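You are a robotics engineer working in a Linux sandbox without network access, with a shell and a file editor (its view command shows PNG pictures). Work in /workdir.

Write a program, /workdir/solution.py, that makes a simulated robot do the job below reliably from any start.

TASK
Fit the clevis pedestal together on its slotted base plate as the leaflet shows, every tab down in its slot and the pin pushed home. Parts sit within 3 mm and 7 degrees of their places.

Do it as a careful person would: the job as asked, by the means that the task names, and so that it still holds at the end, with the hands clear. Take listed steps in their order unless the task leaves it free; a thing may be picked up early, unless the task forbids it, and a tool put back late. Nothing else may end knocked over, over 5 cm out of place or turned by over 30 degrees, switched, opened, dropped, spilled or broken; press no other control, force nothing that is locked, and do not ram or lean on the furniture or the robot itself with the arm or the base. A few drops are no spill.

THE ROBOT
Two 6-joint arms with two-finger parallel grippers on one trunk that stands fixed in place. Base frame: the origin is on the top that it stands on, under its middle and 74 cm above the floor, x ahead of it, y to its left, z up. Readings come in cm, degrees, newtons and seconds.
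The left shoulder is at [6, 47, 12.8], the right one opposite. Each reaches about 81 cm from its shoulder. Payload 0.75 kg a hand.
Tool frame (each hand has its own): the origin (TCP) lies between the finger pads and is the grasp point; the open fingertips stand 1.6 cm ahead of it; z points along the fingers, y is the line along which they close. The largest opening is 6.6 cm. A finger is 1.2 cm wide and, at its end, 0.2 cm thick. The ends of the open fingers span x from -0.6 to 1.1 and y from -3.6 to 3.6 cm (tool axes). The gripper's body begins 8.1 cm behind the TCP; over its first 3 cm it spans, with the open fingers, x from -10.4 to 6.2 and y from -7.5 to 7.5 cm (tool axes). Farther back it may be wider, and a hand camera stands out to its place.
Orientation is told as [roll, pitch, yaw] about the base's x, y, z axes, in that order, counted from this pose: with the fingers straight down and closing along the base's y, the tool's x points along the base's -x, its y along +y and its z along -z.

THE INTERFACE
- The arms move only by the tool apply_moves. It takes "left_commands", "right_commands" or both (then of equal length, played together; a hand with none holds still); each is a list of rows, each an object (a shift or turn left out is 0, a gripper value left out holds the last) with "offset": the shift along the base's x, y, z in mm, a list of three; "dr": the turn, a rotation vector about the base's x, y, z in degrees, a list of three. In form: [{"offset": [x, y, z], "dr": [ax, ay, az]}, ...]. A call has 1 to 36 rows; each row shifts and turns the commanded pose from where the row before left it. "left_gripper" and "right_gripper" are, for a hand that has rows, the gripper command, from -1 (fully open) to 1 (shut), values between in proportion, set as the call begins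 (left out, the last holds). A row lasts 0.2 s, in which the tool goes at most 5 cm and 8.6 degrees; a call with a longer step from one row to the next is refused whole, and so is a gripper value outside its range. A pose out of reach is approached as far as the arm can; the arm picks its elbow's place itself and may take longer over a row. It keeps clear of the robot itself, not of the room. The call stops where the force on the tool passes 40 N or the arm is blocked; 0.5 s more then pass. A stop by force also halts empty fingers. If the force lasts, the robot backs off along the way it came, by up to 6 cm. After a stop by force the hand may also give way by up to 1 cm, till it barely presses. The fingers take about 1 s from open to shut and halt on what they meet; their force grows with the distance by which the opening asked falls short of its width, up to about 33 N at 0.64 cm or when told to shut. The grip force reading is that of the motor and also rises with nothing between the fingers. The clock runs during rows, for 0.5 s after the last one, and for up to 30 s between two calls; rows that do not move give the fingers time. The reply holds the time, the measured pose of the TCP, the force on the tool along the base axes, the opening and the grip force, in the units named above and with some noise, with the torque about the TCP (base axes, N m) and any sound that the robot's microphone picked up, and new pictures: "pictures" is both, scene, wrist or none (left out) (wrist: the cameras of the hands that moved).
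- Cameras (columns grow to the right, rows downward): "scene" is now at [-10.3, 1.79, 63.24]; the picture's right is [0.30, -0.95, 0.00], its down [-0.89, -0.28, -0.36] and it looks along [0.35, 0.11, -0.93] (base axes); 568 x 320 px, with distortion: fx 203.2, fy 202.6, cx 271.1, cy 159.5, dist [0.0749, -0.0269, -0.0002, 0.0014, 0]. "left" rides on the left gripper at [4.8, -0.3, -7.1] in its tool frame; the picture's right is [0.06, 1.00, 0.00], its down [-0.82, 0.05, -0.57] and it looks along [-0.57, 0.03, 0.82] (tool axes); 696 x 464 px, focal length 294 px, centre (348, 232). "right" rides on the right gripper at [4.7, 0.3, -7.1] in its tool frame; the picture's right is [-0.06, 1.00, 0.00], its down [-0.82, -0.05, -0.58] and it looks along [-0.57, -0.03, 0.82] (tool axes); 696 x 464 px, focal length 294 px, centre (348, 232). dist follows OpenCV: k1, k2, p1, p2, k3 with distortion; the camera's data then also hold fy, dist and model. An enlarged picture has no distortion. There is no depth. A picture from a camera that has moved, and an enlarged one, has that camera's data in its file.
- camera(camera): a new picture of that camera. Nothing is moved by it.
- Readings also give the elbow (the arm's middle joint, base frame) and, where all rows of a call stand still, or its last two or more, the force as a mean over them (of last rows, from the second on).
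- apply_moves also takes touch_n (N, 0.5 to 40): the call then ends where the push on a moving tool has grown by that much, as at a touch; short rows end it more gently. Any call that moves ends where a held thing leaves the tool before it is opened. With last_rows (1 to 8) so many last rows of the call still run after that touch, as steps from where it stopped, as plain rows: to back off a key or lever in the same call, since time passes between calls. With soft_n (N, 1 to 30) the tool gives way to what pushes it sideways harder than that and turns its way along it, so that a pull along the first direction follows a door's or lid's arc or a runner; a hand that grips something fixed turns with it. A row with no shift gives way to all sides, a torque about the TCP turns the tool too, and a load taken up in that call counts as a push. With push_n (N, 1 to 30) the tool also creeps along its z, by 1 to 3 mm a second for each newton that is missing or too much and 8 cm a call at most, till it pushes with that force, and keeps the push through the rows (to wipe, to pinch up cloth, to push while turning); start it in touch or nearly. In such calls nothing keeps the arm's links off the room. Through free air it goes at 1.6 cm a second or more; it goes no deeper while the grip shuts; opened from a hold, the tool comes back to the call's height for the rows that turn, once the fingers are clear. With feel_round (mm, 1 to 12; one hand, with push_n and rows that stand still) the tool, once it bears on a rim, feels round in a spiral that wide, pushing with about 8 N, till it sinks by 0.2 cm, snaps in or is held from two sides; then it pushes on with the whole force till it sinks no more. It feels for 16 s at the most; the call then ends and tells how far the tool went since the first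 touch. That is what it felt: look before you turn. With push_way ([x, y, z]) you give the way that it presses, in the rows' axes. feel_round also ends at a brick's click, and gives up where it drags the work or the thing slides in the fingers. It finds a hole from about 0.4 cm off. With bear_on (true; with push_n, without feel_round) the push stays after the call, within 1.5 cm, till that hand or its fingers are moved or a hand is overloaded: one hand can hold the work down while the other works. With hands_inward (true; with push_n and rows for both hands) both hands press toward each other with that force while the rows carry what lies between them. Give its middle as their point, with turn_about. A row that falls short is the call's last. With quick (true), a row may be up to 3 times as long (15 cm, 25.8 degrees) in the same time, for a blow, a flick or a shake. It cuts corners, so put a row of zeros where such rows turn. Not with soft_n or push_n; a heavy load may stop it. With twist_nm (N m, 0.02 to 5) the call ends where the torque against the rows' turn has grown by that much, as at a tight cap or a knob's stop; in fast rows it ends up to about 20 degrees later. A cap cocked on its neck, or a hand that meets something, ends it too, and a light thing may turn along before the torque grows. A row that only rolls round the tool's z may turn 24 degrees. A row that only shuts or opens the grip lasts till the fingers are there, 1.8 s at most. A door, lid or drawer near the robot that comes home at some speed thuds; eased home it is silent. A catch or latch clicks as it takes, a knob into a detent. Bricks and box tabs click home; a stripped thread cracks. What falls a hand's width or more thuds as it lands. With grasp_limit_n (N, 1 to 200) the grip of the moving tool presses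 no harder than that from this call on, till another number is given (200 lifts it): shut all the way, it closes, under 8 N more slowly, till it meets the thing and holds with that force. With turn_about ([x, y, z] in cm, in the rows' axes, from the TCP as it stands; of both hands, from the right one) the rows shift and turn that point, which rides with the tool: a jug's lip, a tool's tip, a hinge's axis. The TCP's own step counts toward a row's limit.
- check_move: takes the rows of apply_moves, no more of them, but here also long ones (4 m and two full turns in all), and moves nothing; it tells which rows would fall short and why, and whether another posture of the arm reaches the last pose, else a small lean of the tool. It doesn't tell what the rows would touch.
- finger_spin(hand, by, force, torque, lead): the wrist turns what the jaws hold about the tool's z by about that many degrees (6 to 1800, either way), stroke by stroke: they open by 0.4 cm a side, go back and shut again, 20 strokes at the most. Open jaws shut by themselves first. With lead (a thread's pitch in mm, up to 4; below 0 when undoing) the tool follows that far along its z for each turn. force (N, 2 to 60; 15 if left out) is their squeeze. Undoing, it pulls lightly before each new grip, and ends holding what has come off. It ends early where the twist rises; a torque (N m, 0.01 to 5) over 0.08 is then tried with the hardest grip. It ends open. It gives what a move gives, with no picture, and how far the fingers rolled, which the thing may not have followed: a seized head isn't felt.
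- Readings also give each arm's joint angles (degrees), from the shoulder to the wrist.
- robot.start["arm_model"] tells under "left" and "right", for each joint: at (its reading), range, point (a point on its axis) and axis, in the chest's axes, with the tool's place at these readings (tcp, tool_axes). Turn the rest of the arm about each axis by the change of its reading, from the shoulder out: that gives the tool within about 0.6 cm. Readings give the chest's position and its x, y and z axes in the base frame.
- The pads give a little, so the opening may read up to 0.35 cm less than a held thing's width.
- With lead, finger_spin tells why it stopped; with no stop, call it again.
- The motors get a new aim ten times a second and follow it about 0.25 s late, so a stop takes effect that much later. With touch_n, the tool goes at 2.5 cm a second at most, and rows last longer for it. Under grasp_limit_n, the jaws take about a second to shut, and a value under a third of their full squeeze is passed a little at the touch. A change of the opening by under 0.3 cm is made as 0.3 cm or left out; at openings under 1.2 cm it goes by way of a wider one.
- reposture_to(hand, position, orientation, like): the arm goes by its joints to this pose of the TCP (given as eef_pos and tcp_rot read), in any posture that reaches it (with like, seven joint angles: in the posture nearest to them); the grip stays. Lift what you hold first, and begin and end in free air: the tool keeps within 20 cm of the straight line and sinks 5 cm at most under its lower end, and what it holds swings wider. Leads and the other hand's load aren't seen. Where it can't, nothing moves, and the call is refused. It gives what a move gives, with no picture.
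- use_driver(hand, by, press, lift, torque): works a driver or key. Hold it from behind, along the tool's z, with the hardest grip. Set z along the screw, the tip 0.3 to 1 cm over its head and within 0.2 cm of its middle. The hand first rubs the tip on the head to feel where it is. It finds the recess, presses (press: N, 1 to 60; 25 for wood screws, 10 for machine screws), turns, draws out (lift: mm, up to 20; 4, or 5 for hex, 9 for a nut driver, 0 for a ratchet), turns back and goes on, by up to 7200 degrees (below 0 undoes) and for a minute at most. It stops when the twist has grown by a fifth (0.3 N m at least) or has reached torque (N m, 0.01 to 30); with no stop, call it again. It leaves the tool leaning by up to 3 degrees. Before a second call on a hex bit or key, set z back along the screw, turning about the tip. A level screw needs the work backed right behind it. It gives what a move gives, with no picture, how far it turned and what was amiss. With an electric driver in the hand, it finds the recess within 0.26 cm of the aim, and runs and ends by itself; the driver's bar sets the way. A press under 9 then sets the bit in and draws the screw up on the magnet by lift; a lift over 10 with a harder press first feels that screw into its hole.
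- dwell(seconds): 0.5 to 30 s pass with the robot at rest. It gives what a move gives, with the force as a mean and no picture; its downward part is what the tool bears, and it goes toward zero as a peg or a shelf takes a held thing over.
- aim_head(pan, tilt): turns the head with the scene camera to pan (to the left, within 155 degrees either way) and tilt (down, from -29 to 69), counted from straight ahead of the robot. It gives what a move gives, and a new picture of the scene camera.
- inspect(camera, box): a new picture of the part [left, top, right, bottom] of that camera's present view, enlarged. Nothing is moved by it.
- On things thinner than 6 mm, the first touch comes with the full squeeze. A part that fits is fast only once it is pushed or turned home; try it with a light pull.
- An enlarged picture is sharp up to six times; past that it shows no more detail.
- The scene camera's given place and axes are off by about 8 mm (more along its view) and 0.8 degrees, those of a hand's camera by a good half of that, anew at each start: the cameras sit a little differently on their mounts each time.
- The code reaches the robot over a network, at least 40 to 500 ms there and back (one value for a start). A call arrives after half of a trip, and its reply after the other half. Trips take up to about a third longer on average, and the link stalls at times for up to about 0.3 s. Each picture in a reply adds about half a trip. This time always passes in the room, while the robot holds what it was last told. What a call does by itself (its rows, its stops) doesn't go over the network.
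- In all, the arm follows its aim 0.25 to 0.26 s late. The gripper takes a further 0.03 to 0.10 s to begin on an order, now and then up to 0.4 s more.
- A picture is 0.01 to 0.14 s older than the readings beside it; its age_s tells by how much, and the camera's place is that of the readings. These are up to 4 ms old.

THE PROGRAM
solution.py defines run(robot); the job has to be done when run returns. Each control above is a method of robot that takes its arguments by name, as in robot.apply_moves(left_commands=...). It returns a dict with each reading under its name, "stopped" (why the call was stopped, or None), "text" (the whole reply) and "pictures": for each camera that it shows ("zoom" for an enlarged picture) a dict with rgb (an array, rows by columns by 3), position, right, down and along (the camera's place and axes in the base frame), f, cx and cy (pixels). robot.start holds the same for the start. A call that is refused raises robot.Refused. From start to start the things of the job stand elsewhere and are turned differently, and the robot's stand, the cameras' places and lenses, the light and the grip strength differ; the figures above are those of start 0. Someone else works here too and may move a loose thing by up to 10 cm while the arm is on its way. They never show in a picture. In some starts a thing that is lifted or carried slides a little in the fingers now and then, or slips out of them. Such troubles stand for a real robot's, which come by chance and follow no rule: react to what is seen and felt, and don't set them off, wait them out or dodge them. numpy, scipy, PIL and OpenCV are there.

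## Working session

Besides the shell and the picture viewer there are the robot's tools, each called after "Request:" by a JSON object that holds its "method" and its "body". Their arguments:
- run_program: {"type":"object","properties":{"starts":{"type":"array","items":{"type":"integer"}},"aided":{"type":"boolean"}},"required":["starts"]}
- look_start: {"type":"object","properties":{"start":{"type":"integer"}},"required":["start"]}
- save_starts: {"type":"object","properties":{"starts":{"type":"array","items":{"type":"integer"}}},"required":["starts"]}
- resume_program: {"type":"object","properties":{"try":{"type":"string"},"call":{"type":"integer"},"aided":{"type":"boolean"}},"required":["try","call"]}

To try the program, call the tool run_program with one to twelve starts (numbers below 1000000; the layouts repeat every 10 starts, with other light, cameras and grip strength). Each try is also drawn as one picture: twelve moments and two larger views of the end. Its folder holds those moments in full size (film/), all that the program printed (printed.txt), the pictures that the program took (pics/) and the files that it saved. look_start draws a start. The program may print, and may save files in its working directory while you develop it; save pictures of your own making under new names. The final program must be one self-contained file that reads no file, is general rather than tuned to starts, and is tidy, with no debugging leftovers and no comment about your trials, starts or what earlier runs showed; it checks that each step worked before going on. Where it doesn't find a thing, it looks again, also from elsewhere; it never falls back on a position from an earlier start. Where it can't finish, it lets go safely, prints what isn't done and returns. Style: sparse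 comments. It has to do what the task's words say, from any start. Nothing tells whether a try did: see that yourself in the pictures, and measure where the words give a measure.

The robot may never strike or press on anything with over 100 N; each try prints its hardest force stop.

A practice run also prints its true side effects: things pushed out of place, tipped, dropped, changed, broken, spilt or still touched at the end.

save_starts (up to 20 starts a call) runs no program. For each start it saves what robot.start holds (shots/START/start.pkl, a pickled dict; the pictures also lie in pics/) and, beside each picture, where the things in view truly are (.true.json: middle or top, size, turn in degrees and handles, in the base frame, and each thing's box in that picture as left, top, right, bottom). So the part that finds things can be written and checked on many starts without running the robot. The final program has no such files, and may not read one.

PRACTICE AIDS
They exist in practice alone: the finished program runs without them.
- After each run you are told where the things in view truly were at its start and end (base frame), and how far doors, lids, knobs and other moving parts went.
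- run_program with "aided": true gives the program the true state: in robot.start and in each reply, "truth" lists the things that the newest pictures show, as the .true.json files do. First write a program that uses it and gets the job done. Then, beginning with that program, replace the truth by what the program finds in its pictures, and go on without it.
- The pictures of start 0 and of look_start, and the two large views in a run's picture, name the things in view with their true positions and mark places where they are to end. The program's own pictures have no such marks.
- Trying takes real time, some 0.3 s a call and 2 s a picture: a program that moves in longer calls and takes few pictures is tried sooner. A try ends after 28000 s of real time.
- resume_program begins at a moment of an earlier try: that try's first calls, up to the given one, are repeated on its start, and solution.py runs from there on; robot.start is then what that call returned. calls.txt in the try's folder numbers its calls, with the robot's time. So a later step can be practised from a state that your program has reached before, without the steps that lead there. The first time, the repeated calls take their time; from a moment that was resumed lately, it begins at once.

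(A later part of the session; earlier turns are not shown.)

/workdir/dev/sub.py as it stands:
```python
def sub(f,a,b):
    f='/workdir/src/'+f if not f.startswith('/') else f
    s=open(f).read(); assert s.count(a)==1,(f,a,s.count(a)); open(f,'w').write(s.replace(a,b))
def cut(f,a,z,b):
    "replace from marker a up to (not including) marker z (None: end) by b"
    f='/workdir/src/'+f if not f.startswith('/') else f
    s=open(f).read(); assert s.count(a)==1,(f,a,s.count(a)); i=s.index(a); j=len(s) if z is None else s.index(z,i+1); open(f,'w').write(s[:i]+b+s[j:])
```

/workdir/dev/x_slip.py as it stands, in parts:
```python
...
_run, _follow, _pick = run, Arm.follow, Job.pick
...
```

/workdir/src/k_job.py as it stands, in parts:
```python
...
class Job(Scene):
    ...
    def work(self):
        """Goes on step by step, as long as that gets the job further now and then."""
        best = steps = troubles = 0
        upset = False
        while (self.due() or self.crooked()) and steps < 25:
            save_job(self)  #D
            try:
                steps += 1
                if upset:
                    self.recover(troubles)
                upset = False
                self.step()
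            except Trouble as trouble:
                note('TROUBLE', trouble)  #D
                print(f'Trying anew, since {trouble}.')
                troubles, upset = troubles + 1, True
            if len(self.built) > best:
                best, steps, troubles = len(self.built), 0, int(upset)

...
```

Request:
{"method": "run_program", "body": {"starts": [32,33,36,10,12,15], "aided": true}}

```text
start 32: the program crashed; ended at 513 s after 327 calls; force stops 0; side effects: none; picture: runs/029_start32/film.png
truly, at the start (base frame, cm): slotted base plate middle [14.3, -4.5, 0.3], turned 88.0 degrees; long web middle [14.0, -18.0, 3.7], turned -180.0 degrees; end gusset middle [6.0, 17.7, 3.1], turned -180.0 degrees; clevis lug middle [6.0, 26.8, 3.2], turned -180.0 degrees; long web middle [14.0, -22.5, 3.7], turned -180.0 degrees; end gusset middle [6.0, 22.2, 3.1], turned -180.0 degrees; clevis lug middle [6.0, 31.3, 3.2], turned -180.0 degrees; cross web middle [14.0, -27.0, 3.4], turned -180.0 degrees; cross web middle [14.0, -31.5, 3.4], turned -180.0 degrees; cross web middle [14.0, -36.0, 3.4], turned -180.0 degrees; threaded boss middle [19.2, 8.7, 1.0], turned 89.0 degrees; threaded boss middle [26.5, 10.7, 1.0], turned 106.0 degrees; threaded boss middle [31.9, 19.2, 1.0], turned 102.0 degrees; threaded boss middle [25.5, 25.7, 1.0], turned 127.0 degrees; top plate middle [13.2, 22.1, 2.1], turned 89.0 degrees; clevis pin middle [14.9, 34.0, 2.2], turned 90.0 degrees
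truly, at the end (base frame, cm): slotted base plate middle [14.1, -4.8, 0.3], turned 87.0 degrees; long web middle [12.3, -4.7, 3.1], turned -93.0 degrees; end gusset middle [14.5, 2.0, 2.5], turned 87.0 degrees; clevis lug middle [6.0, 26.8, 3.2], turned -180.0 degrees; long web middle [15.9, -4.8, 3.1], turned -93.0 degrees; end gusset middle [6.0, 22.2, 3.1], turned -180.0 degrees; clevis lug middle [6.0, 31.3, 3.2], turned -180.0 degrees; cross web middle [13.9, -9.2, 2.8], turned 177.0 degrees; cross web middle [14.1, -4.7, 2.8], turned 177.0 degrees; cross web middle [14.3, -0.3, 2.8], turned 177.0 degrees; threaded boss middle [19.2, 8.7, 1.0], turned 89.0 degrees; threaded boss middle [26.5, 10.7, 1.0], turned 106.0 degrees; threaded boss middle [31.9, 19.2, 1.0], turned 102.0 degrees; threaded boss middle [25.5, 25.7, 1.0], turned 127.0 degrees; top plate middle [13.2, 22.1, 2.1], turned 89.0 degrees; clevis pin middle [14.9, 34.0, 2.2], turned 90.0 degrees
Traceback (most recent call last):
  File "solution.py", line 2467, in run
    _run(robot)
    ~~~~^^^^^^^
  File "solution.py", line 2366, in run
    job.work()
    ~~~~~~~~^^
  File "solution.py", line 2346, in work
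    self.step()
    ~~~~~~~~~^^
  File "solution.py", line 2294, in step
    self.bring(part)
    ~~~~~~~~~~^^^^^^
  File "solution.py", line 2221, in bring
    self.pick(first, part)
    ~~~~~~~~~^^^^^^^^^^^^^
  File "solution.py", line 2442, in pick
    _pick(self, hold, part)
    ~~~~~^^^^^^^^^^^^^^^^^^
  File "solution.py", line 2151, in pick
    self.approach(hold)
    ~~~~~~~~~~~~~^^^^^^
  File "solution.py", line 2148, in approach
    self.travel(hold.arm, self.vantage(hold), finish=4)
    ~~~~~~~~~~~^^^^^^^^^^^^^^^^^^^^^^^^^^^^^^^^^^^^^^^^
  File "solution.py", line 1469, in travel
    arm.move(*way, speed=28 if arm.load else 42, finish=finish)
    ~~~~~~~~^^^^^^^^^^^^^^^^^^^^^^^^^^^^^^^^^^^^^^^^^^^^^^^^^^^
  File "solution.py", line 926, in move
    self.follow(path, learn)
    ~~~~~~~~~~~^^^^^^^^^^^^^
  File "solution.py", line 2447, in follow
    if not self.load or _S.get('left') is None: return _follow(self, path, learn)
                                                       ~~~~~~~^^^^^^^^^^^^^^^^^^^
  File "solution.py", line 892, in follow
    self.send(aims)
    ~~~~~~~~~^^^^^^
  File "solution.py", line 875, in send
    stopped = self.link.call('apply_moves', **options)['stopped']
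              ~~~~~~~~~~~~~~^^^^^^^^^^^^^^^^^^^^^^^^^^
  File "solution.py", line 736, in call
    count(control, reply)  #D
    ~~~~~^^^^^^^^^^^^^^^^
  File "solution.py", line 2433, in count
    if reply.get('clock', 0) > _D.get('cap', 1500): raise RuntimeError('cap')
                                                    ^^^^^^^^^^^^^^^^^^^^^^^^^
RuntimeError: cap

start 33: the program crashed; ended at 481 s after 321 calls; force stops 0; side effects: none; picture: runs/029_start33/film.png
truly, at the start (base frame, cm): slotted base plate middle [14.4, 0.1, 0.3], turned 82.0 degrees; long web middle [14.0, -18.0, 3.7], turned -180.0 degrees; end gusset middle [6.0, 17.7, 3.1], turned 180.0 degrees; clevis lug middle [6.0, 26.8, 3.2], turned -180.0 degrees; long web middle [14.0, -22.5, 3.7], turned -180.0 degrees; end gusset middle [6.0, 22.2, 3.1], turned 180.0 degrees; clevis lug middle [6.0, 31.3, 3.2], turned -180.0 degrees; cross web middle [14.0, -27.0, 3.4], turned -180.0 degrees; cross web middle [14.0, -31.5, 3.4], turned -180.0 degrees; cross web middle [14.0, -36.0, 3.4], turned -180.0 degrees; threaded boss middle [24.8, 14.4, 1.0], turned 91.0 degrees; threaded boss middle [28.2, 21.5, 1.0], turned 101.0 degrees; threaded boss middle [28.6, 26.0, 1.0], turned 109.0 degrees; threaded boss middle [31.3, 31.8, 1.0], turned 77.0 degrees; top plate middle [14.6, 21.9, 2.1], turned 92.0 degrees; clevis pin middle [15.0, 34.0, 2.2], turned 90.0 degrees
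truly, at the end (base frame, cm): slotted base plate middle [14.3, -0.3, 0.3], turned 83.0 degrees; long web middle [12.5, -0.1, 3.1], turned -96.0 degrees; end gusset middle [15.1, 6.4, 2.5], turned 83.0 degrees; long web middle [16.1, -0.5, 3.1], turned -96.0 degrees; end gusset middle [6.0, 22.2, 3.1], turned 180.0 degrees; clevis lug middle [6.0, 31.3, 3.2], turned -180.0 degrees; cross web middle [13.8, -4.8, 2.8], turned 173.0 degrees; cross web middle [14.3, -0.3, 2.8], turned 173.0 degrees; cross web middle [14.8, 4.2, 2.8], turned 174.0 degrees; threaded boss middle [24.8, 14.4, 1.0], turned 91.0 degrees; threaded boss middle [28.2, 21.5, 1.0], turned 101.0 degrees; threaded boss middle [28.6, 26.0, 1.0], turned 109.0 degrees; threaded boss middle [31.3, 31.8, 1.0], turned 77.0 degrees; top plate middle [14.6, 21.9, 2.1], turned 92.0 degrees; leaflet middle [-23.1, 5.9, 13.3], turned 111.0 degrees
Traceback (most recent call last):
  File "solution.py", line 2467, in run
    _run(robot)
    ~~~~^^^^^^^
  File "solution.py", line 2366, in run
    job.work()
    ~~~~~~~~^^
  File "solution.py", line 2346, in work
    self.step()
    ~~~~~~~~~^^
  File "solution.py", line 2294, in step
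    self.bring(part)
    ~~~~~~~~~~^^^^^^
  File "solution.py", line 2220, in bring
    self.watch(last, part, first.tool)
    ~~~~~~~~~~^^^^^^^^^^^^^^^^^^^^^^^^
  File "solution.py", line 2175, in watch
    self.travel(other, self.lookout(other, body, poses, hold.width), finish=5)
    ~~~~~~~~~~~^^^^^^^^^^^^^^^^^^^^^^^^^^^^^^^^^^^^^^^^^^^^^^^^^^^^^^^^^^^^^^^
  File "solution.py", line 1469, in travel
    arm.move(*way, speed=28 if arm.load else 42, finish=finish)
    ~~~~~~~~^^^^^^^^^^^^^^^^^^^^^^^^^^^^^^^^^^^^^^^^^^^^^^^^^^^
  File "solution.py", line 926, in move
    self.follow(path, learn)
    ~~~~~~~~~~~^^^^^^^^^^^^^
  File "solution.py", line 2447, in follow
    if not self.load or _S.get('left') is None: return _follow(self, path, learn)
                                                       ~~~~~~~^^^^^^^^^^^^^^^^^^^
  File "solution.py", line 892, in follow
    self.send(aims)
    ~~~~~~~~~^^^^^^
  File "solution.py", line 875, in send
    stopped = self.link.call('apply_moves', **options)['stopped']
              ~~~~~~~~~~~~~~^^^^^^^^^^^^^^^^^^^^^^^^^^
  File "solution.py", line 736, in call
    count(control, reply)  #D
    ~~~~~^^^^^^^^^^^^^^^^
  File "solution.py", line 2433, in count
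    if reply.get('clock', 0) > _D.get('cap', 1500): raise RuntimeError('cap')
                                                    ^^^^^^^^^^^^^^^^^^^^^^^^^
RuntimeError: cap

start 36: the program crashed; ended at 480 s after 254 calls; force stops 0; side effects: none; picture: runs/029_start36/film.png
truly, at the start (base frame, cm): slotted base plate middle [16.2, -2.0, 0.3], turned 96.0 degrees; long web middle [19.0, -18.0, 3.7], turned -180.0 degrees; end gusset middle [11.0, 17.7, 3.1], turned 180.0 degrees; clevis lug middle [11.0, 26.8, 3.2], turned -180.0 degrees; long web middle [19.0, -22.5, 3.7], turned -180.0 degrees; end gusset middle [11.0, 22.2, 3.1], turned 180.0 degrees; clevis lug middle [11.0, 31.3, 3.2], turned -180.0 degrees; cross web middle [19.0, -27.0, 3.4], turned -180.0 degrees; cross web middle [19.0, -31.5, 3.4], turned -180.0 degrees; cross web middle [19.0, -36.0, 3.4], turned -180.0 degrees; threaded boss middle [29.0, 12.3, 1.0], turned 107.0 degrees; threaded boss middle [29.8, 18.7, 1.0], turned 68.0 degrees; threaded boss middle [28.1, 26.9, 1.0], turned 76.0 degrees; threaded boss middle [25.1, 41.1, 1.0], turned 122.0 degrees; top plate middle [20.0, 21.5, 2.1], turned 90.0 degrees; clevis pin middle [20.0, 34.0, 2.2], turned 90.0 degrees
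truly, at the end (base frame, cm): slotted base plate middle [16.2, -2.0, 0.3], turned 96.0 degrees; long web middle [14.4, -2.2, 3.1], turned -84.0 degrees; end gusset middle [11.0, 17.7, 3.1], turned 180.0 degrees; clevis lug middle [11.0, 26.8, 3.2], turned -180.0 degrees; long web middle [18.0, -1.8, 3.1], turned -84.0 degrees; end gusset middle [11.0, 22.2, 3.1], turned 180.0 degrees; clevis lug middle [11.0, 31.3, 3.2], turned -180.0 degrees; cross web middle [16.7, -6.5, 2.8], turned -174.0 degrees; cross web middle [16.2, -2.0, 2.8], turned -174.0 degrees; cross web middle [15.7, 2.5, 2.8], turned -173.0 degrees; threaded boss middle [29.0, 12.3, 1.0], turned 107.0 degrees; threaded boss middle [29.8, 18.7, 1.0], turned 68.0 degrees; threaded boss middle [25.1, 41.1, 1.0], turned 122.0 degrees; top plate middle [20.0, 21.5, 2.1], turned 90.0 degrees; clevis pin middle [20.0, 34.0, 2.2], turned 90.0 degrees; leaflet middle [-17.5, 8.9, 13.3], turned 94.0 degrees
Trying anew, since the right hand has lost its load.
Trying anew, since stopped in row 1 (right hand): the held thing left the tool; the commanded pose is now the measured one.
Traceback (most recent call last):
  File "solution.py", line 2467, in run
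    _run(robot)
    ~~~~^^^^^^^
  File "solution.py", line 2366, in run
    job.work()
    ~~~~~~~~^^
  File "solution.py", line 2346, in work
    self.step()
    ~~~~~~~~~^^
  File "solution.py", line 2294, in step
    self.bring(part)
    ~~~~~~~~~~^^^^^^
  File "solution.py", line 2225, in bring
    self.insert(last, part)
    ~~~~~~~~~~~^^^^^^^^^^^^
  File "solution.py", line 2193, in insert
    self.let_go(arm)
    ~~~~~~~~~~~^^^^^
  File "solution.py", line 2134, in let_go
    arm.grip(min(max(arm.width + 2 * PLAY + 1, 12.5), WIDEST))
    ~~~~~~~~^^^^^^^^^^^^^^^^^^^^^^^^^^^^^^^^^^^^^^^^^^^^^^^^^^
  File "solution.py", line 882, in grip
    self.send([self.aim], **options)
    ~~~~~~~~~^^^^^^^^^^^^^^^^^^^^^^^
  File "solution.py", line 875, in send
    stopped = self.link.call('apply_moves', **options)['stopped']
              ~~~~~~~~~~~~~~^^^^^^^^^^^^^^^^^^^^^^^^^^
  File "solution.py", line 736, in call
    count(control, reply)  #D
    ~~~~~^^^^^^^^^^^^^^^^
  File "solution.py", line 2433, in count
    if reply.get('clock', 0) > _D.get('cap', 1500): raise RuntimeError('cap')
                                                    ^^^^^^^^^^^^^^^^^^^^^^^^^
RuntimeError: cap

start 10: the program crashed; ended at 482 s after 255 calls; force stops 0; side effects: ped cross is still touched; picture: runs/029_start10/film.png
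truly, at the start (base frame, cm): slotted base plate middle [18.2, -0.8, 0.3], turned 61.0 degrees; long web middle [14.0, -18.0, 3.7], turned -180.0 degrees; end gusset middle [6.0, 17.7, 3.1], turned 180.0 degrees; clevis lug middle [6.0, 26.8, 3.2], turned -180.0 degrees; long web middle [14.0, -22.5, 3.7], turned -180.0 degrees; end gusset middle [6.0, 22.2, 3.1], turned 180.0 degrees; clevis lug middle [6.0, 31.3, 3.2], turned -180.0 degrees; cross web middle [14.0, -27.0, 3.4], turned -180.0 degrees; cross web middle [14.0, -31.5, 3.4], turned -180.0 degrees; cross web middle [14.0, -36.0, 3.4], turned -180.0 degrees; threaded boss middle [31.6, 7.6, 1.0], turned 75.0 degrees; threaded boss middle [24.7, 23.0, 1.0], turned 62.0 degrees; threaded boss middle [31.2, 27.1, 1.0], turned 91.0 degrees; threaded boss middle [21.1, 41.0, 1.0], turned 56.0 degrees; top plate middle [15.0, 21.5, 2.1], turned 90.0 degrees; clevis pin middle [15.0, 34.0, 2.2], turned 90.0 degrees
truly, at the end (base frame, cm): slotted base plate middle [18.2, -0.8, 0.3], turned 61.0 degrees; long web middle [19.7, -1.6, 3.1], turned -119.0 degrees; end gusset middle [6.0, 17.7, 3.1], turned 180.0 degrees; clevis lug middle [6.0, 26.8, 3.2], turned -180.0 degrees; long web middle [16.6, 0.1, 3.1], turned -119.0 degrees; end gusset middle [6.0, 22.2, 3.1], turned 180.0 degrees; clevis lug middle [6.0, 31.3, 3.2], turned -180.0 degrees; cross web middle [20.3, 3.2, 2.8], turned -29.0 degrees; cross web middle [25.6, -15.7, 8.9], turned -174.0 degrees; cross web middle [14.0, -36.0, 3.4], turned -180.0 degrees; threaded boss middle [31.6, 7.6, 1.0], turned 75.0 degrees; threaded boss middle [24.7, 23.0, 1.0], turned 62.0 degrees; threaded boss middle [31.2, 27.1, 1.0], turned 91.0 degrees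; threaded boss middle [21.1, 41.0, 1.0], turned 56.0 degrees; top plate middle [15.0, 21.5, 2.1], turned 90.0 degrees; clevis pin middle [15.0, 34.0, 2.2], turned 90.0 degrees
Trying anew, since the right hand has lost its load.
Trying anew, since the right hand has lost its load.
Traceback (most recent call last):
  File "solution.py", line 2467, in run
    _run(robot)
    ~~~~^^^^^^^
  File "solution.py", line 2366, in run
    job.work()
    ~~~~~~~~^^
  File "solution.py", line 2346, in work
    self.step()
    ~~~~~~~~~^^
  File "solution.py", line 2294, in step
    self.bring(part)
    ~~~~~~~~~~^^^^^^
  File "solution.py", line 2223, in bring
    self.hand_over(*passing, part)
    ~~~~~~~~~~~~~~^^^^^^^^^^^^^^^^
  File "solution.py", line 2158, in hand_over
    self.travel(giver, backed(giving.tool, 50))
    ~~~~~~~~~~~^^^^^^^^^^^^^^^^^^^^^^^^^^^^^^^^
  File "solution.py", line 1469, in travel
    arm.move(*way, speed=28 if arm.load else 42, finish=finish)
    ~~~~~~~~^^^^^^^^^^^^^^^^^^^^^^^^^^^^^^^^^^^^^^^^^^^^^^^^^^^
  File "solution.py", line 926, in move
    self.follow(path, learn)
    ~~~~~~~~~~~^^^^^^^^^^^^^
  File "solution.py", line 2447, in follow
    if not self.load or _S.get('left') is None: return _follow(self, path, learn)
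                                                       ~~~~~~~^^^^^^^^^^^^^^^^^^^
  File "solution.py", line 892, in follow
    self.send(aims)
    ~~~~~~~~~^^^^^^
  File "solution.py", line 875, in send
    stopped = self.link.call('apply_moves', **options)['stopped']
              ~~~~~~~~~~~~~~^^^^^^^^^^^^^^^^^^^^^^^^^^
  File "solution.py", line 736, in call
    count(control, reply)  #D
    ~~~~~^^^^^^^^^^^^^^^^
  File "solution.py", line 2433, in count
    if reply.get('clock', 0) > _D.get('cap', 1500): raise RuntimeError('cap')
                                                    ^^^^^^^^^^^^^^^^^^^^^^^^^
RuntimeError: cap

start 12: the program crashed; ended at 488 s after 245 calls; force stops 22, the hardest at 58 N; side effects: ped cross is still touched; picture: runs/029_start12/film.png
truly, at the start (base frame, cm): slotted base plate middle [14.3, -4.5, 0.3], turned 88.0 degrees; long web middle [14.0, -18.0, 3.7], turned -180.0 degrees; end gusset middle [6.0, 17.7, 3.1], turned 180.0 degrees; clevis lug middle [6.0, 26.8, 3.2], turned -180.0 degrees; long web middle [14.0, -22.5, 3.7], turned -180.0 degrees; end gusset middle [6.0, 22.2, 3.1], turned 180.0 degrees; clevis lug middle [6.0, 31.3, 3.2], turned -180.0 degrees; cross web middle [14.0, -27.0, 3.4], turned -180.0 degrees; cross web middle [14.0, -31.5, 3.4], turned -180.0 degrees; cross web middle [14.0, -36.0, 3.4], turned -180.0 degrees; threaded boss middle [19.2, 8.7, 1.0], turned 89.0 degrees; threaded boss middle [26.5, 10.7, 1.0], turned 106.0 degrees; threaded boss middle [31.9, 19.2, 1.0], turned 102.0 degrees; threaded boss middle [25.5, 25.7, 1.0], turned 127.0 degrees; top plate middle [13.2, 22.1, 2.1], turned 89.0 degrees; clevis pin middle [15.0, 34.0, 2.2], turned 90.0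 degrees
truly, at the end (base frame, cm): slotted base plate middle [14.3, -4.5, 0.3], turned 88.0 degrees; long web middle [12.5, -4.4, 3.1], turned -92.0 degrees; end gusset middle [6.0, 17.7, 3.1], turned 180.0 degrees; clevis lug middle [6.0, 26.8, 3.2], turned -180.0 degrees; long web middle [16.0, -4.6, 3.1], turned -92.0 degrees; end gusset middle [6.0, 22.2, 3.1], turned 180.0 degrees; clevis lug middle [6.0, 31.3, 3.2], turned -180.0 degrees; cross web middle [16.1, 6.3, 14.6], turned -41.0 degrees; cross web middle [14.0, -31.5, 3.4], turned -180.0 degrees; cross web middle [14.0, -36.0, 3.4], turned -180.0 degrees; threaded boss middle [19.2, 8.7, 1.0], turned 89.0 degrees; threaded boss middle [26.5, 10.7, 1.0], turned 106.0 degrees; threaded boss middle [31.9, 19.2, 1.0], turned 102.0 degrees; threaded boss middle [25.5, 25.7, 1.0], turned 127.0 degrees; top plate middle [13.2, 22.1, 2.1], turned 89.0 degrees; clevis pin middle [15.0, 34.0, 2.2], turned 90.0 degrees
: the force on the tool passed its limit at 48 N (the readings are from after the stop); the commanded pose is now the measured one.
Trying anew, since stopped in row 4 (right hand): the force on the tool passed its limit at 54 N (the readings are from after the stop); the commanded pose is now the measured one.
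Trying anew, since stopped in row 4 (right hand): the force on the tool passed its limit at 58 N (the readings are from after the stop); the commanded pose is now the measured one.
Trying anew, since stopped in row 4 (right hand): the force on the tool passed its limit at 58 N (the readings are from after the stop); the commanded pose is now the measured one.
Traceback (most recent call last):
  File "solution.py", line 2467, in run
    _run(robot)
    ~~~~^^^^^^^
  File "solution.py", line 2366, in run
    job.work()
    ~~~~~~~~^^
  File "solution.py", line 2346, in work
    self.step()
    ~~~~~~~~~^^
  File "solution.py", line 2294, in step
    self.bring(part)
    ~~~~~~~~~~^^^^^^
  File "solution.py", line 2225, in bring
    self.insert(last, part)
    ~~~~~~~~~~~^^^^^^^^^^^^
  File "solution.py", line 2181, in insert
    self.travel(arm, entry.at(kind.gates[0] + 16))
    ~~~~~~~~~~~^^^^^^^^^^^^^^^^^^^^^^^^^^^^^^^^^^^
  File "solution.py", line 1469, in travel
    arm.move(*way, speed=28 if arm.load else 42, finish=finish)
    ~~~~~~~~^^^^^^^^^^^^^^^^^^^^^^^^^^^^^^^^^^^^^^^^^^^^^^^^^^^
  File "solution.py", line 926, in move
    self.follow(path, learn)
    ~~~~~~~~~~~^^^^^^^^^^^^^
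  File "solution.py", line 2447, in follow
    if not self.load or _S.get('left') is None: return _follow(self, path, learn)
                                                       ~~~~~~~^^^^^^^^^^^^^^^^^^^
  File "solution.py", line 892, in follow
    self.send(aims)
    ~~~~~~~~~^^^^^^
  File "solution.py", line 875, in send
    stopped = self.link.call('apply_moves', **options)['stopped']
              ~~~~~~~~~~~~~~^^^^^^^^^^^^^^^^^^^^^^^^^^
  File "solution.py", line 736, in call
    count(control, reply)  #D
    ~~~~~^^^^^^^^^^^^^^^^
  File "solution.py", line 2433, in count
    if reply.get('clock', 0) > _D.get('cap', 1500): raise RuntimeError('cap')
                                                    ^^^^^^^^^^^^^^^^^^^^^^^^^
RuntimeError: cap

start 15: the program crashed; ended at 507 s after 243 calls; force stops 0; side effects: none; picture: runs/029_start15/film.png
truly, at the start (base frame, cm): slotted base plate middle [15.5, 1.6, 0.3], turned 82.0 degrees; long web middle [14.0, -18.0, 3.7], turned -180.0 degrees; end gusset middle [6.0, 17.7, 3.1], turned 180.0 degrees; clevis lug middle [6.0, 26.8, 3.2], turned -180.0 degrees; long web middle [14.0, -22.5, 3.7], turned -180.0 degrees; end gusset middle [6.0, 22.2, 3.1], turned 180.0 degrees; clevis lug middle [6.0, 31.3, 3.2], turned -180.0 degrees; cross web middle [14.0, -27.0, 3.4], turned -180.0 degrees; cross web middle [14.0, -31.5, 3.4], turned -180.0 degrees; cross web middle [14.0, -36.0, 3.4], turned -180.0 degrees; threaded boss middle [27.3, 9.1, 1.0], turned 116.0 degrees; threaded boss middle [23.1, 24.0, 1.0], turned 65.0 degrees; threaded boss middle [29.7, 22.9, 1.0], turned 54.0 degrees; threaded boss middle [22.9, 30.9, 1.0], turned 98.0 degrees; top plate middle [13.2, 22.0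, 2.1], turned 90.0 degrees; clevis pin middle [15.0, 34.0, 2.2], turned 90.0 degrees
truly, at the end (base frame, cm): slotted base plate middle [15.5, 1.6, 0.3], turned 82.0 degrees; long web middle [17.2, 1.4, 3.1], turned -97.0 degrees; end gusset middle [6.0, 17.7, 3.1], turned 180.0 degrees; clevis lug middle [6.0, 26.8, 3.2], turned -180.0 degrees; long web middle [13.7, 1.9, 3.1], turned -97.0 degrees; end gusset middle [6.0, 22.2, 3.1], turned 180.0 degrees; clevis lug middle [6.0, 31.3, 3.2], turned -180.0 degrees; cross web middle [13.7, -27.0, 3.4], turned 180.0 degrees; cross web middle [14.0, -31.5, 3.4], turned -180.0 degrees; cross web middle [14.0, -36.0, 3.4], turned -180.0 degrees; threaded boss middle [27.3, 9.1, 1.0], turned 116.0 degrees; threaded boss middle [23.1, 24.0, 1.0], turned 65.0 degrees; threaded boss middle [29.7, 22.9, 1.0], turned 54.0 degrees; threaded boss middle [22.9, 30.9, 1.0], turned 98.0 degrees; top plate middle [13.2, 22.0, 2.1], turned 90.0 degrees; clevis pin middle [15.0, 34.0, 2.2], turned 90.0 degrees
Trying anew, since the right hand has lost its load.
Trying anew, since no grip suits the long web.
Trying anew, since no grip suits the long web.
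Trying anew, since the right hand has lost its load.
Traceback (most recent call last):
  File "solution.py", line 2467, in run
    _run(robot)
    ~~~~^^^^^^^
  File "solution.py", line 2366, in run
    job.work()
    ~~~~~~~~^^
  File "solution.py", line 2346, in work
    self.step()
    ~~~~~~~~~^^
  File "solution.py", line 2294, in step
    self.bring(part)
    ~~~~~~~~~~^^^^^^
  File "solution.py", line 2219, in bring
    self.approach(first)
    ~~~~~~~~~~~~~^^^^^^^
  File "solution.py", line 2148, in approach
    self.travel(hold.arm, self.vantage(hold), finish=4)
    ~~~~~~~~~~~^^^^^^^^^^^^^^^^^^^^^^^^^^^^^^^^^^^^^^^^
  File "solution.py", line 1469, in travel
    arm.move(*way, speed=28 if arm.load else 42, finish=finish)
    ~~~~~~~~^^^^^^^^^^^^^^^^^^^^^^^^^^^^^^^^^^^^^^^^^^^^^^^^^^^
  File "solution.py", line 926, in move
    self.follow(path, learn)
    ~~~~~~~~~~~^^^^^^^^^^^^^
  File "solution.py", line 2447, in follow
    if not self.load or _S.get('left') is None: return _follow(self, path, learn)
                                                       ~~~~~~~^^^^^^^^^^^^^^^^^^^
  File "solution.py", line 892, in follow
    self.send(aims)
    ~~~~~~~~~^^^^^^
  File "solution.py", line 875, in send
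    stopped = self.link.call('apply_moves', **options)['stopped']
              ~~~~~~~~~~~~~~^^^^^^^^^^^^^^^^^^^^^^^^^^
  File "solution.py", line 736, in call
    count(control, reply)  #D
    ~~~~~^^^^^^^^^^^^^^^^
  File "solution.py", line 2433, in count
    if reply.get('clock', 0) > _D.get('cap', 1500): raise RuntimeError('cap')
                                                    ^^^^^^^^^^^^^^^^^^^^^^^^^
RuntimeError: cap
```

```bash
cd /workdir && python - <<'EOF'
exec(open('/workdir/dev/sub.py').read())
sub('/workdir/dev/x_slip.py','''    _run(robot)
''','''    try: _run(robot)
    except RuntimeError as e: print(e)
''')
sub('k_job.py','''                print(f'Trying anew, since {trouble}.')
''','''                print('Setback:', str(trouble)[:70])
''')
EOF
for s in 12 15; do echo "--- $s"; grep -E "==|TROUBLE|UNSEATED|GONE|hunt|retreat|DROP|search|grasp" runs/029_start$s/log.txt | cut -c1-260 | head -32; done
```

```text
--- 12
60 == long web | r tip[ 0.  0. 29.] at[ 143. -182.   56.] z[-0.  0. -1.] face-0 | r tip[ 0.  0. 29.] at[125. -44.  51.] z[ 0.  0. -1.] face88 True
102   grasp right 4.6 32.8 [-0.47 -0.24  1.03 -0.25 -0.27  0.53]
126 == long web | r tip[ 0.  0. 29.] at[ 143. -227.   57.] z[-0.  0. -1.] face-0 | r tip[ 0.  0. 29.] at[161. -46.  51.] z[ 0.  0. -1.] face88 True
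145   grasp right 4.6 32.7 [ 0.15  0.27  0.14 -0.03 -0.01 -0.01]
167 == cross web | r tip[ 2.  0. 33.] at[ 141. -273.   60.] z[-0.  0. -1.] face-0 | r tip[ 2.  0. 33.] at[142. -93.  55.] z[ 0.  0. -1.] face-2 True
190   grasp right 4.5 32.7 [ 0.16 -0.17  0.43  0.04  0.12 -0.16]
195 DROP cross web [ 141.52 -209.06   81.48]
196 TROUBLE the right hand has lost its load
213 search ['cross web'] [ 147. -227.   11.] [ 141. -208.  102.] [ 143. -224.   15.] [159. 424.  15.] [ 46. 345.  15.]
249   hunt cross web 958 0.62 [0.59 0.76 0.62 0.45 0.71] [ 142.02 -222.43   22.48] [ 0.01  1.   -0.01] 61
249 == cross web | r tip[ 0.  8. 25.] at[ 145. -218.   30.] z[-0.01 -0.01 -1.  ] face1 | r tip[ 0.  8. 25.] at[272.  -2.  64.] z[ 0.    0.71 -0.71] face5 | l tip[33.  0. 15.] at[306.  10.  65.] z[-0.   -0.71 -0.71] face0 | l tip[33.  0. 15.] at[183.  -4.  37.]
294   grasp right 51.0 33.0 [ 0.1   0.18 -0.21  0.04  0.13 -0.11]
295 TROUBLE stopped in row 5 (right hand): the force on the tool passed its limit at 48 N (the readings are from after the stop); the commanded pose is now the measured one
300 TROUBLE stopped in row 3 (right hand): the force on the tool passed its limit at 47 N (the readings are from after the stop); the commanded pose is now the measured one
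305 TROUBLE stopped in row 3 (right hand): the force on the tool passed its limit at 47 N (the readings are from after the stop); the commanded pose is now the measured one
309 TROUBLE stopped in row 4 (right hand): the force on the tool passed its limit at 57 N (the readings are from after the stop); the commanded pose is now the measured one
314 TROUBLE stopped in row 4 (right hand): the force on the tool passed its limit at 48 N (the readings are from after the stop); the commanded pose is now the measured one
319 TROUBLE stopped in row 4 (right hand): the force on the tool passed its limit at 57 N (the readings are from after the stop); the commanded pose is now the measured one
324 TROUBLE stopped in row 4 (right hand): the force on the tool passed its limit at 47 N (the readings are from after the stop); the commanded pose is now the measured one
328 TROUBLE stopped in row 4 (right hand): the force on the tool passed its limit at 57 N (the readings are from after the stop); the commanded pose is now the measured one
333 TROUBLE stopped in row 4 (right hand): the force on the tool passed its limit at 43 N (the readings are from after the stop); the commanded pose is now the measured one
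338 TROUBLE stopped in row 4 (right hand): the force on the tool passed its limit at 46 N (the readings are from after the stop); the commanded pose is now the measured one
343 TROUBLE stopped in row 4 (right hand): the force on the tool passed its limit at 40 N (the readings are from after the stop); the commanded pose is now the measured one
347 TROUBLE stopped in row 4 (right hand): the force on the tool passed its limit at 47 N (the readings are from after the stop); the commanded pose is now the measured one
352 TROUBLE stopped in row 4 (right hand): the force on the tool passed its limit at 57 N (the readings are from after the stop); the commanded pose is now the measured one
357 TROUBLE stopped in row 4 (right hand): the force on the tool passed its limit at 48 N (the readings are from after the stop); the commanded pose is now the measured one
362 TROUBLE stopped in row 4 (right hand): the force on the tool passed its limit at 58 N (the readings are from after the stop); the commanded pose is now the measured one
367 TROUBLE stopped in row 4 (right hand): the force on the tool passed its limit at 55 N (the readings are from after the stop); the commanded pose is now the measured one
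372 TROUBLE stopped in row 4 (right hand): the force on the tool passed its limit at 50 N (the readings are from after the stop); the commanded pose is now the measured one
376 TROUBLE stopped in row 4 (right hand): the force on the tool passed its limit at 54 N (the readings are from after the stop); the commanded pose is now the measured one
381 TROUBLE stopped in row 4 (right hand): the force on the tool passed its limit at 48 N (the readings are from after the stop); the commanded pose is now the measured one
386 TROUBLE stopped in row 4 (right hand): the force on the tool passed its limit at 54 N (the readings are from after the stop); the commanded pose is now the measured one
--- 15
59 == long web | r tip[ 0.  0. 29.] at[ 143. -182.   56.] z[-0.  0. -1.] face0 | r tip[ 0.  0. 29.] at[136.  20.  51.] z[ 0.  0. -1.] face83 True
102   grasp right 4.8 30.2 [ 0.32  0.12  0.74  0.15 -0.03 -0.34]
107 DROP long web [ 138.43 -178.18   52.45]
108 TROUBLE the right hand has lost its load
126 search ['long web'] [ 151. -192.   11.] [ 137. -178.   77.] [ 147. -190.   15.] [ 40. 345.  15.] [ 14. 362.  15.]
163   hunt long web 1101 0.64 [0.59 0.69 0.57 0.71 0.67] [ 143.9  -188.11   22.61] [ 0.   -1.    0.01] 53
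163 TROUBLE no grip suits the long web
197 TROUBLE no grip suits the long web
210 == long web | r tip[ 0.  0. 29.] at[ 143. -230.   57.] z[-0.01  0.09 -1.  ] face0 | r tip[ 0.  0. 29.] at[136.  20.  51.] z[ 0.  0. -1.] face83 True
235   grasp right 4.8 29.9 [-0.45 -0.71  0.11 -0.05 -0.15 -0.17]
277 == long web | r tip[17. -2. 25.] at[ 165. -189.   36.] z[-0.   -0.01 -1.  ] face-2 | r tip[17. -2. 25.] at[ 244. -139.   62.] z[-0.3   0.64 -0.71] face-144 | l tip[ 0.  0. 29.] at[ 251. -106.   70.] z[ 0.3  -0.64 -0.71] face25 | l tip[ 0.  0. 29.] at[169. 
301   grasp right 60.4 29.6 [ 0.05  0.54  0.13  0.06 -0.06 -0.1 ]
342   grasp left 4.8 29.9 [ 0.31 -0.32 -0.74 -0.09  0.24  0.16]
345     retreat right
387 == cross web | r tip[ 2.  0. 33.] at[ 141. -272.   61.] z[-0.01  0.   -1.  ] face0 | r tip[ 2.  0. 33.] at[146. -30.  55.] z[ 0.  0. -1.] face-7 True
417   grasp right 4.3 30.6 [-0.14 -0.87  0.13 -0.1   0.07  0.29]
422 DROP cross web [ 137.38 -271.58   83.21]
424 TROUBLE the right hand has lost its load
440 search ['cross web'] [ 135. -271.   32.] [ 137. -271.  105.] [ 143. -283.   15.] [ 11. 362.  15.] [ 38. 345.  15.]
473   hunt cross web 441 0.64 [0.66 0.77 0.43 0.74 0.62] [ 136.71 -271.5    31.94] [0. 0. 1.] 24
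473 == cross web | r tip[ 2.  0. 33.] at[ 138. -271.   60.] z[-0. -0. -1.] face0 | r tip[ 2.  0. 33.] at[146. -30.  55.] z[ 0.  0. -1.] face-7 True
```

```bash
cd /workdir && awk '$1>=249 && $1<=310' runs/029_start12/log.txt | cut -c1-220; awk '$1>=386' runs/029_start12/log.txt | cut -c1-220 | grep -v register; ls runs/029_start12/d02[6-9]* ; grep -n "" runs/029_start12/calls.txt | sed -n '168,182p' | cut -c1-250
```

```text
249   hunt cross web 958 0.62 [0.59 0.76 0.62 0.45 0.71] [ 142.02 -222.43   22.48] [ 0.01  1.   -0.01] 61
249 == cross web | r tip[ 0.  8. 25.] at[ 145. -218.   30.] z[-0.01 -0.01 -1.  ] face1 | r tip[ 0.  8. 25.] at[272.  -2.  64.] z[ 0.    0.71 -0.71] face5 | l tip[33.  0. 15.] at[306.  10.  65.] z[-0.   -0.71 -0.71] face0
249     way right [ 145. -182.   90.]
283   spot 0.84 343 [  0.96  -0.16  -0.31  -3.3  179.28  -1.54] [-0.  0.  0.]
286   spot 0.87 342 [ 0.49 -0.42  0.18  0.35  0.07  0.01] [ 0.04 -0.11  0.56]
294   grasp right 51.0 33.0 [ 0.1   0.18 -0.21  0.04  0.13 -0.11]
294     STOP apply_moves stopped in row 5 (right hand): the force on the tool passed its limit at 48 N (the readings are from after the stop); the commanded pose is now the measured one
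295 TROUBLE stopped in row 5 (right hand): the force on the tool passed its limit at 48 N (the readings are from after the stop); the commanded pose is now the measured one
299     way right [ 146. -213.   70.]
299     STOP apply_moves stopped in row 3 (right hand): the force on the tool passed its limit at 47 N (the readings are from after the stop); the commanded pose is now the measured one
300 TROUBLE stopped in row 3 (right hand): the force on the tool passed its limit at 47 N (the readings are from after the stop); the commanded pose is now the measured one
303     way right [ 146. -213.   70.]
303     STOP apply_moves stopped in row 3 (right hand): the force on the tool passed its limit at 47 N (the readings are from after the stop); the commanded pose is now the measured one
305 TROUBLE stopped in row 3 (right hand): the force on the tool passed its limit at 47 N (the readings are from after the stop); the commanded pose is now the measured one
308     way right [ 146. -213.   70.]
308     STOP apply_moves stopped in row 4 (right hand): the force on the tool passed its limit at 57 N (the readings are from after the stop); the commanded pose is now the measured one
309 TROUBLE stopped in row 4 (right hand): the force on the tool passed its limit at 57 N (the readings are from after the stop); the commanded pose is now the measured one
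386 TROUBLE stopped in row 4 (right hand): the force on the tool passed its limit at 54 N (the readings are from after the stop); the commanded pose is now the measured one
389     way right [ 146. -213.   70.]
389     STOP apply_moves stopped in row 4 (right hand): the force on the tool passed its limit at 58 N (the readings are from after the stop); the commanded pose is now the measured one
391 TROUBLE stopped in row 4 (right hand): the force on the tool passed its limit at 58 N (the readings are from after the stop); the commanded pose is now the measured one
394     way right [ 146. -213.   70.]
394     STOP apply_moves stopped in row 4 (right hand): the force on the tool passed its limit at 58 N (the readings are from after the stop); the commanded pose is now the measured one
396 TROUBLE stopped in row 4 (right hand): the force on the tool passed its limit at 58 N (the readings are from after the stop); the commanded pose is now the measured one
399     way right [ 146. -213.   70.]
402 == cross web | r tip[ 0.  8. 25.] at[ 146. -211.   38.] z[ 0.    0.01 -1.  ] face-0 | r tip[ 0.  8. 25.] at[258. 177.  63.] z[-0.    0.71 -0.71] face-5 | l tip[33.  0. 15.] at[218. 190.  66.] z[-0.   -0.71 -0.71] fac
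402     way left [218. 258.  83.]
430     way right [ 149. -211.  111.] [ 203. -112.  111.] [258. 142. 111.] [258. 142.  99.]
438     way left [218. 258.  83.]
441   spot 0.91 146 [  1.78   5.31  -5.09  23.38 127.31 124.64] [0.03 0.11 0.07]
445   spot 0.83 74 [-0.16 -0.05 -0.07  0.09 -0.19  0.1 ] [-0.15  0.01  0.  ]
453   grasp left 4.6 32.8 [ 0.51  0.26  0.34 -0.05  0.06 -0.04]
457     retreat right
461     way left [218. 194. 163.] [184.  -4. 163.] [184.  -4. 103.]
runs/029_start12/d0283_spot.jpg
runs/029_start12/d0286_spot.jpg
168:168 328.3 s apply_moves
169:169 330.5 s dwell
170:170 331.5 s reposture_to
171:171 333.1 s apply_moves
172:172 335.3 s dwell
173:173 336.3 s reposture_to
174:174 337.8 s apply_moves
175:175 340.1 s dwell
176:176 341.1 s reposture_to
177:177 342.6 s apply_moves
178:178 344.9 s dwell
179:179 345.8 s reposture_to
180:180 347.4 s apply_moves
181:181 349.6 s dwell
182:182 350.6 s reposture_to
```

View /workdir/runs/029_start12/d0286_spot.jpg

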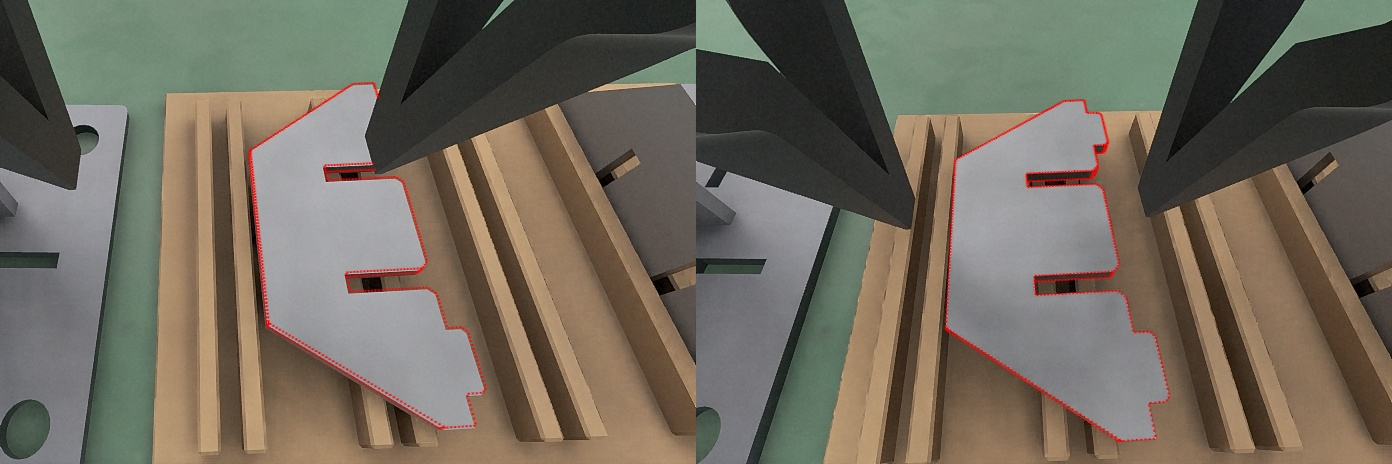

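```bash
cd /workdir && for s in 36 10; do echo "--- $s"; grep -E "==|TROUBLE|UNSEATED|GONE|hunt|DROP|search|grasp|look" runs/029_start$s/log.txt | cut -c1-200 | head -42; done
```

```text
--- 36
64 == long web | r tip[ 0.  0. 29.] at[ 197. -180.   56.] z[-0.  0. -1.] face-0 | r tip[ 0.  0. 29.] at[148. -20.  51.] z[ 0.  0. -1.] face97 True
108   grasp right 4.8 32.7 [-0.56  0.79 -0.58 -0.25 -0.32 -0.5 ]
117   look [0.8  0.79] 610 [ 0.39  0.22  0.72  0.06 -0.42 -0.17] base [167.78 -21.12  96.34]
128   look [0.77 0.76] 597 [-0.03 -0.33 -0.61  0.11  0.12  0.18] base [168.1  -21.08  96.29]
149 == long web | r tip[ 0.  0. 29.] at[ 197. -225.   56.] z[-0.  0. -1.] face-0 | r tip[ 0.  0. 29.] at[186. -16.  51.] z[ 0.  0. -1.] face96 True
170   grasp right 4.8 32.8 [-0.88 -0.07 -0.35  0.1   0.05  0.08]
179   look [0.81 0.86] 651 [-0.37  0.02  0.69  0.12 -0.7  -0.12] base [168.7  -20.71  96.23]
190   look [0.77 0.87] 645 [ 0.31  0.16 -0.73  0.07 -0.17  0.01] base [168.49 -20.93  96.22]
210 == cross web | r tip[ 2.  0. 33.] at[ 195. -270.   60.] z[-0.  0. -1.] face0 | r tip[ 2.  0. 33.] at[174. -66.  55.] z[ 0.  0. -1.] face6 True
234   grasp right 4.5 33.5 [-0.29 -0.05  0.45  0.28 -0.38 -0.2 ]
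241   look [0.81 0.77] 426 [-0.15 -0.15  1.37  0.01 -0.23  0.1 ] base [169.47 -20.52  96.23]
264 == cross web | r tip[ 2.  0. 33.] at[ 195. -315.   60.] z[-0.  0. -1.] face-0 | r tip[ 2.  0. 33.] at[170. -20.  55.] z[ 0.  0. -1.] face6 True
285   grasp right 4.5 33.5 [-0.36 -0.77  0.23  0.19 -0.02  0.01]
287 TROUBLE the right hand has lost its load
290 TROUBLE stopped in row 1 (right hand): the held thing left the tool; the commanded pose is now the measured one
316 search ['cross web'] [ 191. -315.   32.] [ 196. -315.   56.] [ 199. -327.   15.] [162. 429.  15.] [ 160. -426.   15.]
344   hunt cross web 294 0.69 [0.69 0.67 0.76 0.64] [ 188.43 -314.86   31.91] [-0. -0.  1.] 15
344 == cross web | r tip[ 2.  0. 33.] at[ 189. -315.   60.] z[-0. -0. -1.] face-0 | r tip[ 2.  0. 33.] at[170. -20.  55.] z[ 0.  0. -1.] face6 True
395   grasp right 4.5 33.0 [ 0.21 -0.22  0.08  0.05  0.01 -0.17]
403   look [0.86 0.76] 430 [ 0.1  -0.34  0.87  0.09  0.15  0.07] base [169.65 -20.47  96.45]
426 == cross web | r tip[ 2.  0. 33.] at[ 195. -360.   61.] z[-0.01  0.   -1.  ] face0 | r tip[ 2.  0. 33.] at[165.  24.  55.] z[ 0.  0. -1.] face6 True
450   grasp right 4.5 33.0 [ 0.37  0.18  0.28  0.11 -0.   -0.04]
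459   look [0.78 0.78] 423 [-0.17 -0.53  0.01 -0.05  0.09  0.18] base [169.39 -20.29  96.44]
--- 10
53 == long web | r tip[ 0.  0. 29.] at[ 138. -180.   57.] z[-0.  0. -1.] face0 | r tip[ 0.  0. 29.] at[192. -13.  51.] z[ 0.  0. -1.] face61 True
88   grasp right 4.6 32.8 [ 0.74  0.12  0.71 -0.02  0.25  0.05]
95   look [0.8  0.81] 649 [-0.09 -0.03  0.29  0.08 -0.48  0.05] base [176.34  -7.64  61.39]
110 == long web | r tip[ 0.  0. 29.] at[ 138. -225.   57.] z[-0.  0. -1.] face0 | r tip[ 0.  0. 29.] at[162.   4.  51.] z[ 0.  0. -1.] face61 True
128   grasp right 4.6 33.5 [-0.13 -0.63 -0.41  0.15 -0.18  0.05]
137   look [0.83 0.89] 675 [ 0.81 -0.21 -0.39  0.07  0.33 -0.04] base [176.26  -7.41  61.42]
150 == cross web | r tip[ 2.  0. 33.] at[ 136. -270.   60.] z[-0.  0. -1.] face0 | r tip[ 2.  0. 33.] at[154. -47.  55.] z[ 0.  0. -1.] face151 True
171   grasp right 4.4 33.4 [ 0.2  -0.29  0.09 -0.07 -0.06 -0.12]
178 DROP cross web [ 141.3  -210.04   81.77]
179 TROUBLE the right hand has lost its load
194 search ['cross web'] [ 153. -260.   10.] [ 141. -209.  103.] [ 149. -260.   15.] [ 36. 346.  15.] [102. 163.  15.]
226   hunt cross web 913 0.61 [0.55 0.66 0.62 0.55 0.68] [ 145.14 -254.06   22.34] [ 0.01 -1.   -0.  ] 65
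226 == cross web | r tip[ 1.  1. 25.] at[ 153. -257.   36.] z[-0.26 -0.06 -0.96] face14 | r tip[ 1.  1. 25.] at[ 252. -128.   68.] z[ 0.    0.72 -0.7 ] face-175 | l tip[33.  0. 15.] at[ 290. -103.   5
267   grasp right 49.5 32.7 [ 0.62  0.42  0.25  0.12 -0.29 -0.14]
295   grasp left 4.4 33.0 [ 0.81 -0.19 -0.07  0.41  0.25 -0.31]
320   look [0.85 0.87] 360 [-0.61  0.38 -1.87  0.05 -0.13  0.06] base [176.4   -7.52  61.55]
336   look [0.86 0.88] 352 [ 0.08 -0.35 -0.46  0.59 -0.09 -0.03] base [176.54  -7.24  61.62]
354 == cross web | r tip[ 2.  0. 33.] at[ 137. -315.   61.] z[-0.01  0.01 -1.  ] face0 | r tip[ 2.  0. 33.] at[155. -46.  55.] z[ 0.  0. -1.] face152 True
377   grasp right 4.4 33.0 [-0.38 -0.35 -0.44  0.27  0.3  -0.04]
384 DROP cross web [ 141.35 -242.24   82.52]
385 TROUBLE the right hand has lost its load
400 search ['cross web'] [ 126. -259.   11.] [ 142. -241.  104.] [ 122. -257.   15.] [ 36. 346.  15.] [102. 163.  15.]
431   hunt cross web 912 0.61 [0.48 0.71 0.6  0.56 0.66] [ 120.22 -253.46   22.74] [-0.01 -1.    0.  ] 72
431 == cross web | r tip[ 0.  2. 25.] at[ 120. -248.   37.] z[-0.01 -0.   -1.  ] face26 | r tip[ 0.  2. 25.] at[ 257. -126.   68.] z[ 0.    0.71 -0.71] face5 | l tip[33.  0. 15.] at[ 291. -110.   65.]
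472   grasp right 49.5 32.8 [ 0.09 -0.72  0.58  0.13  0.14  0.05]
```

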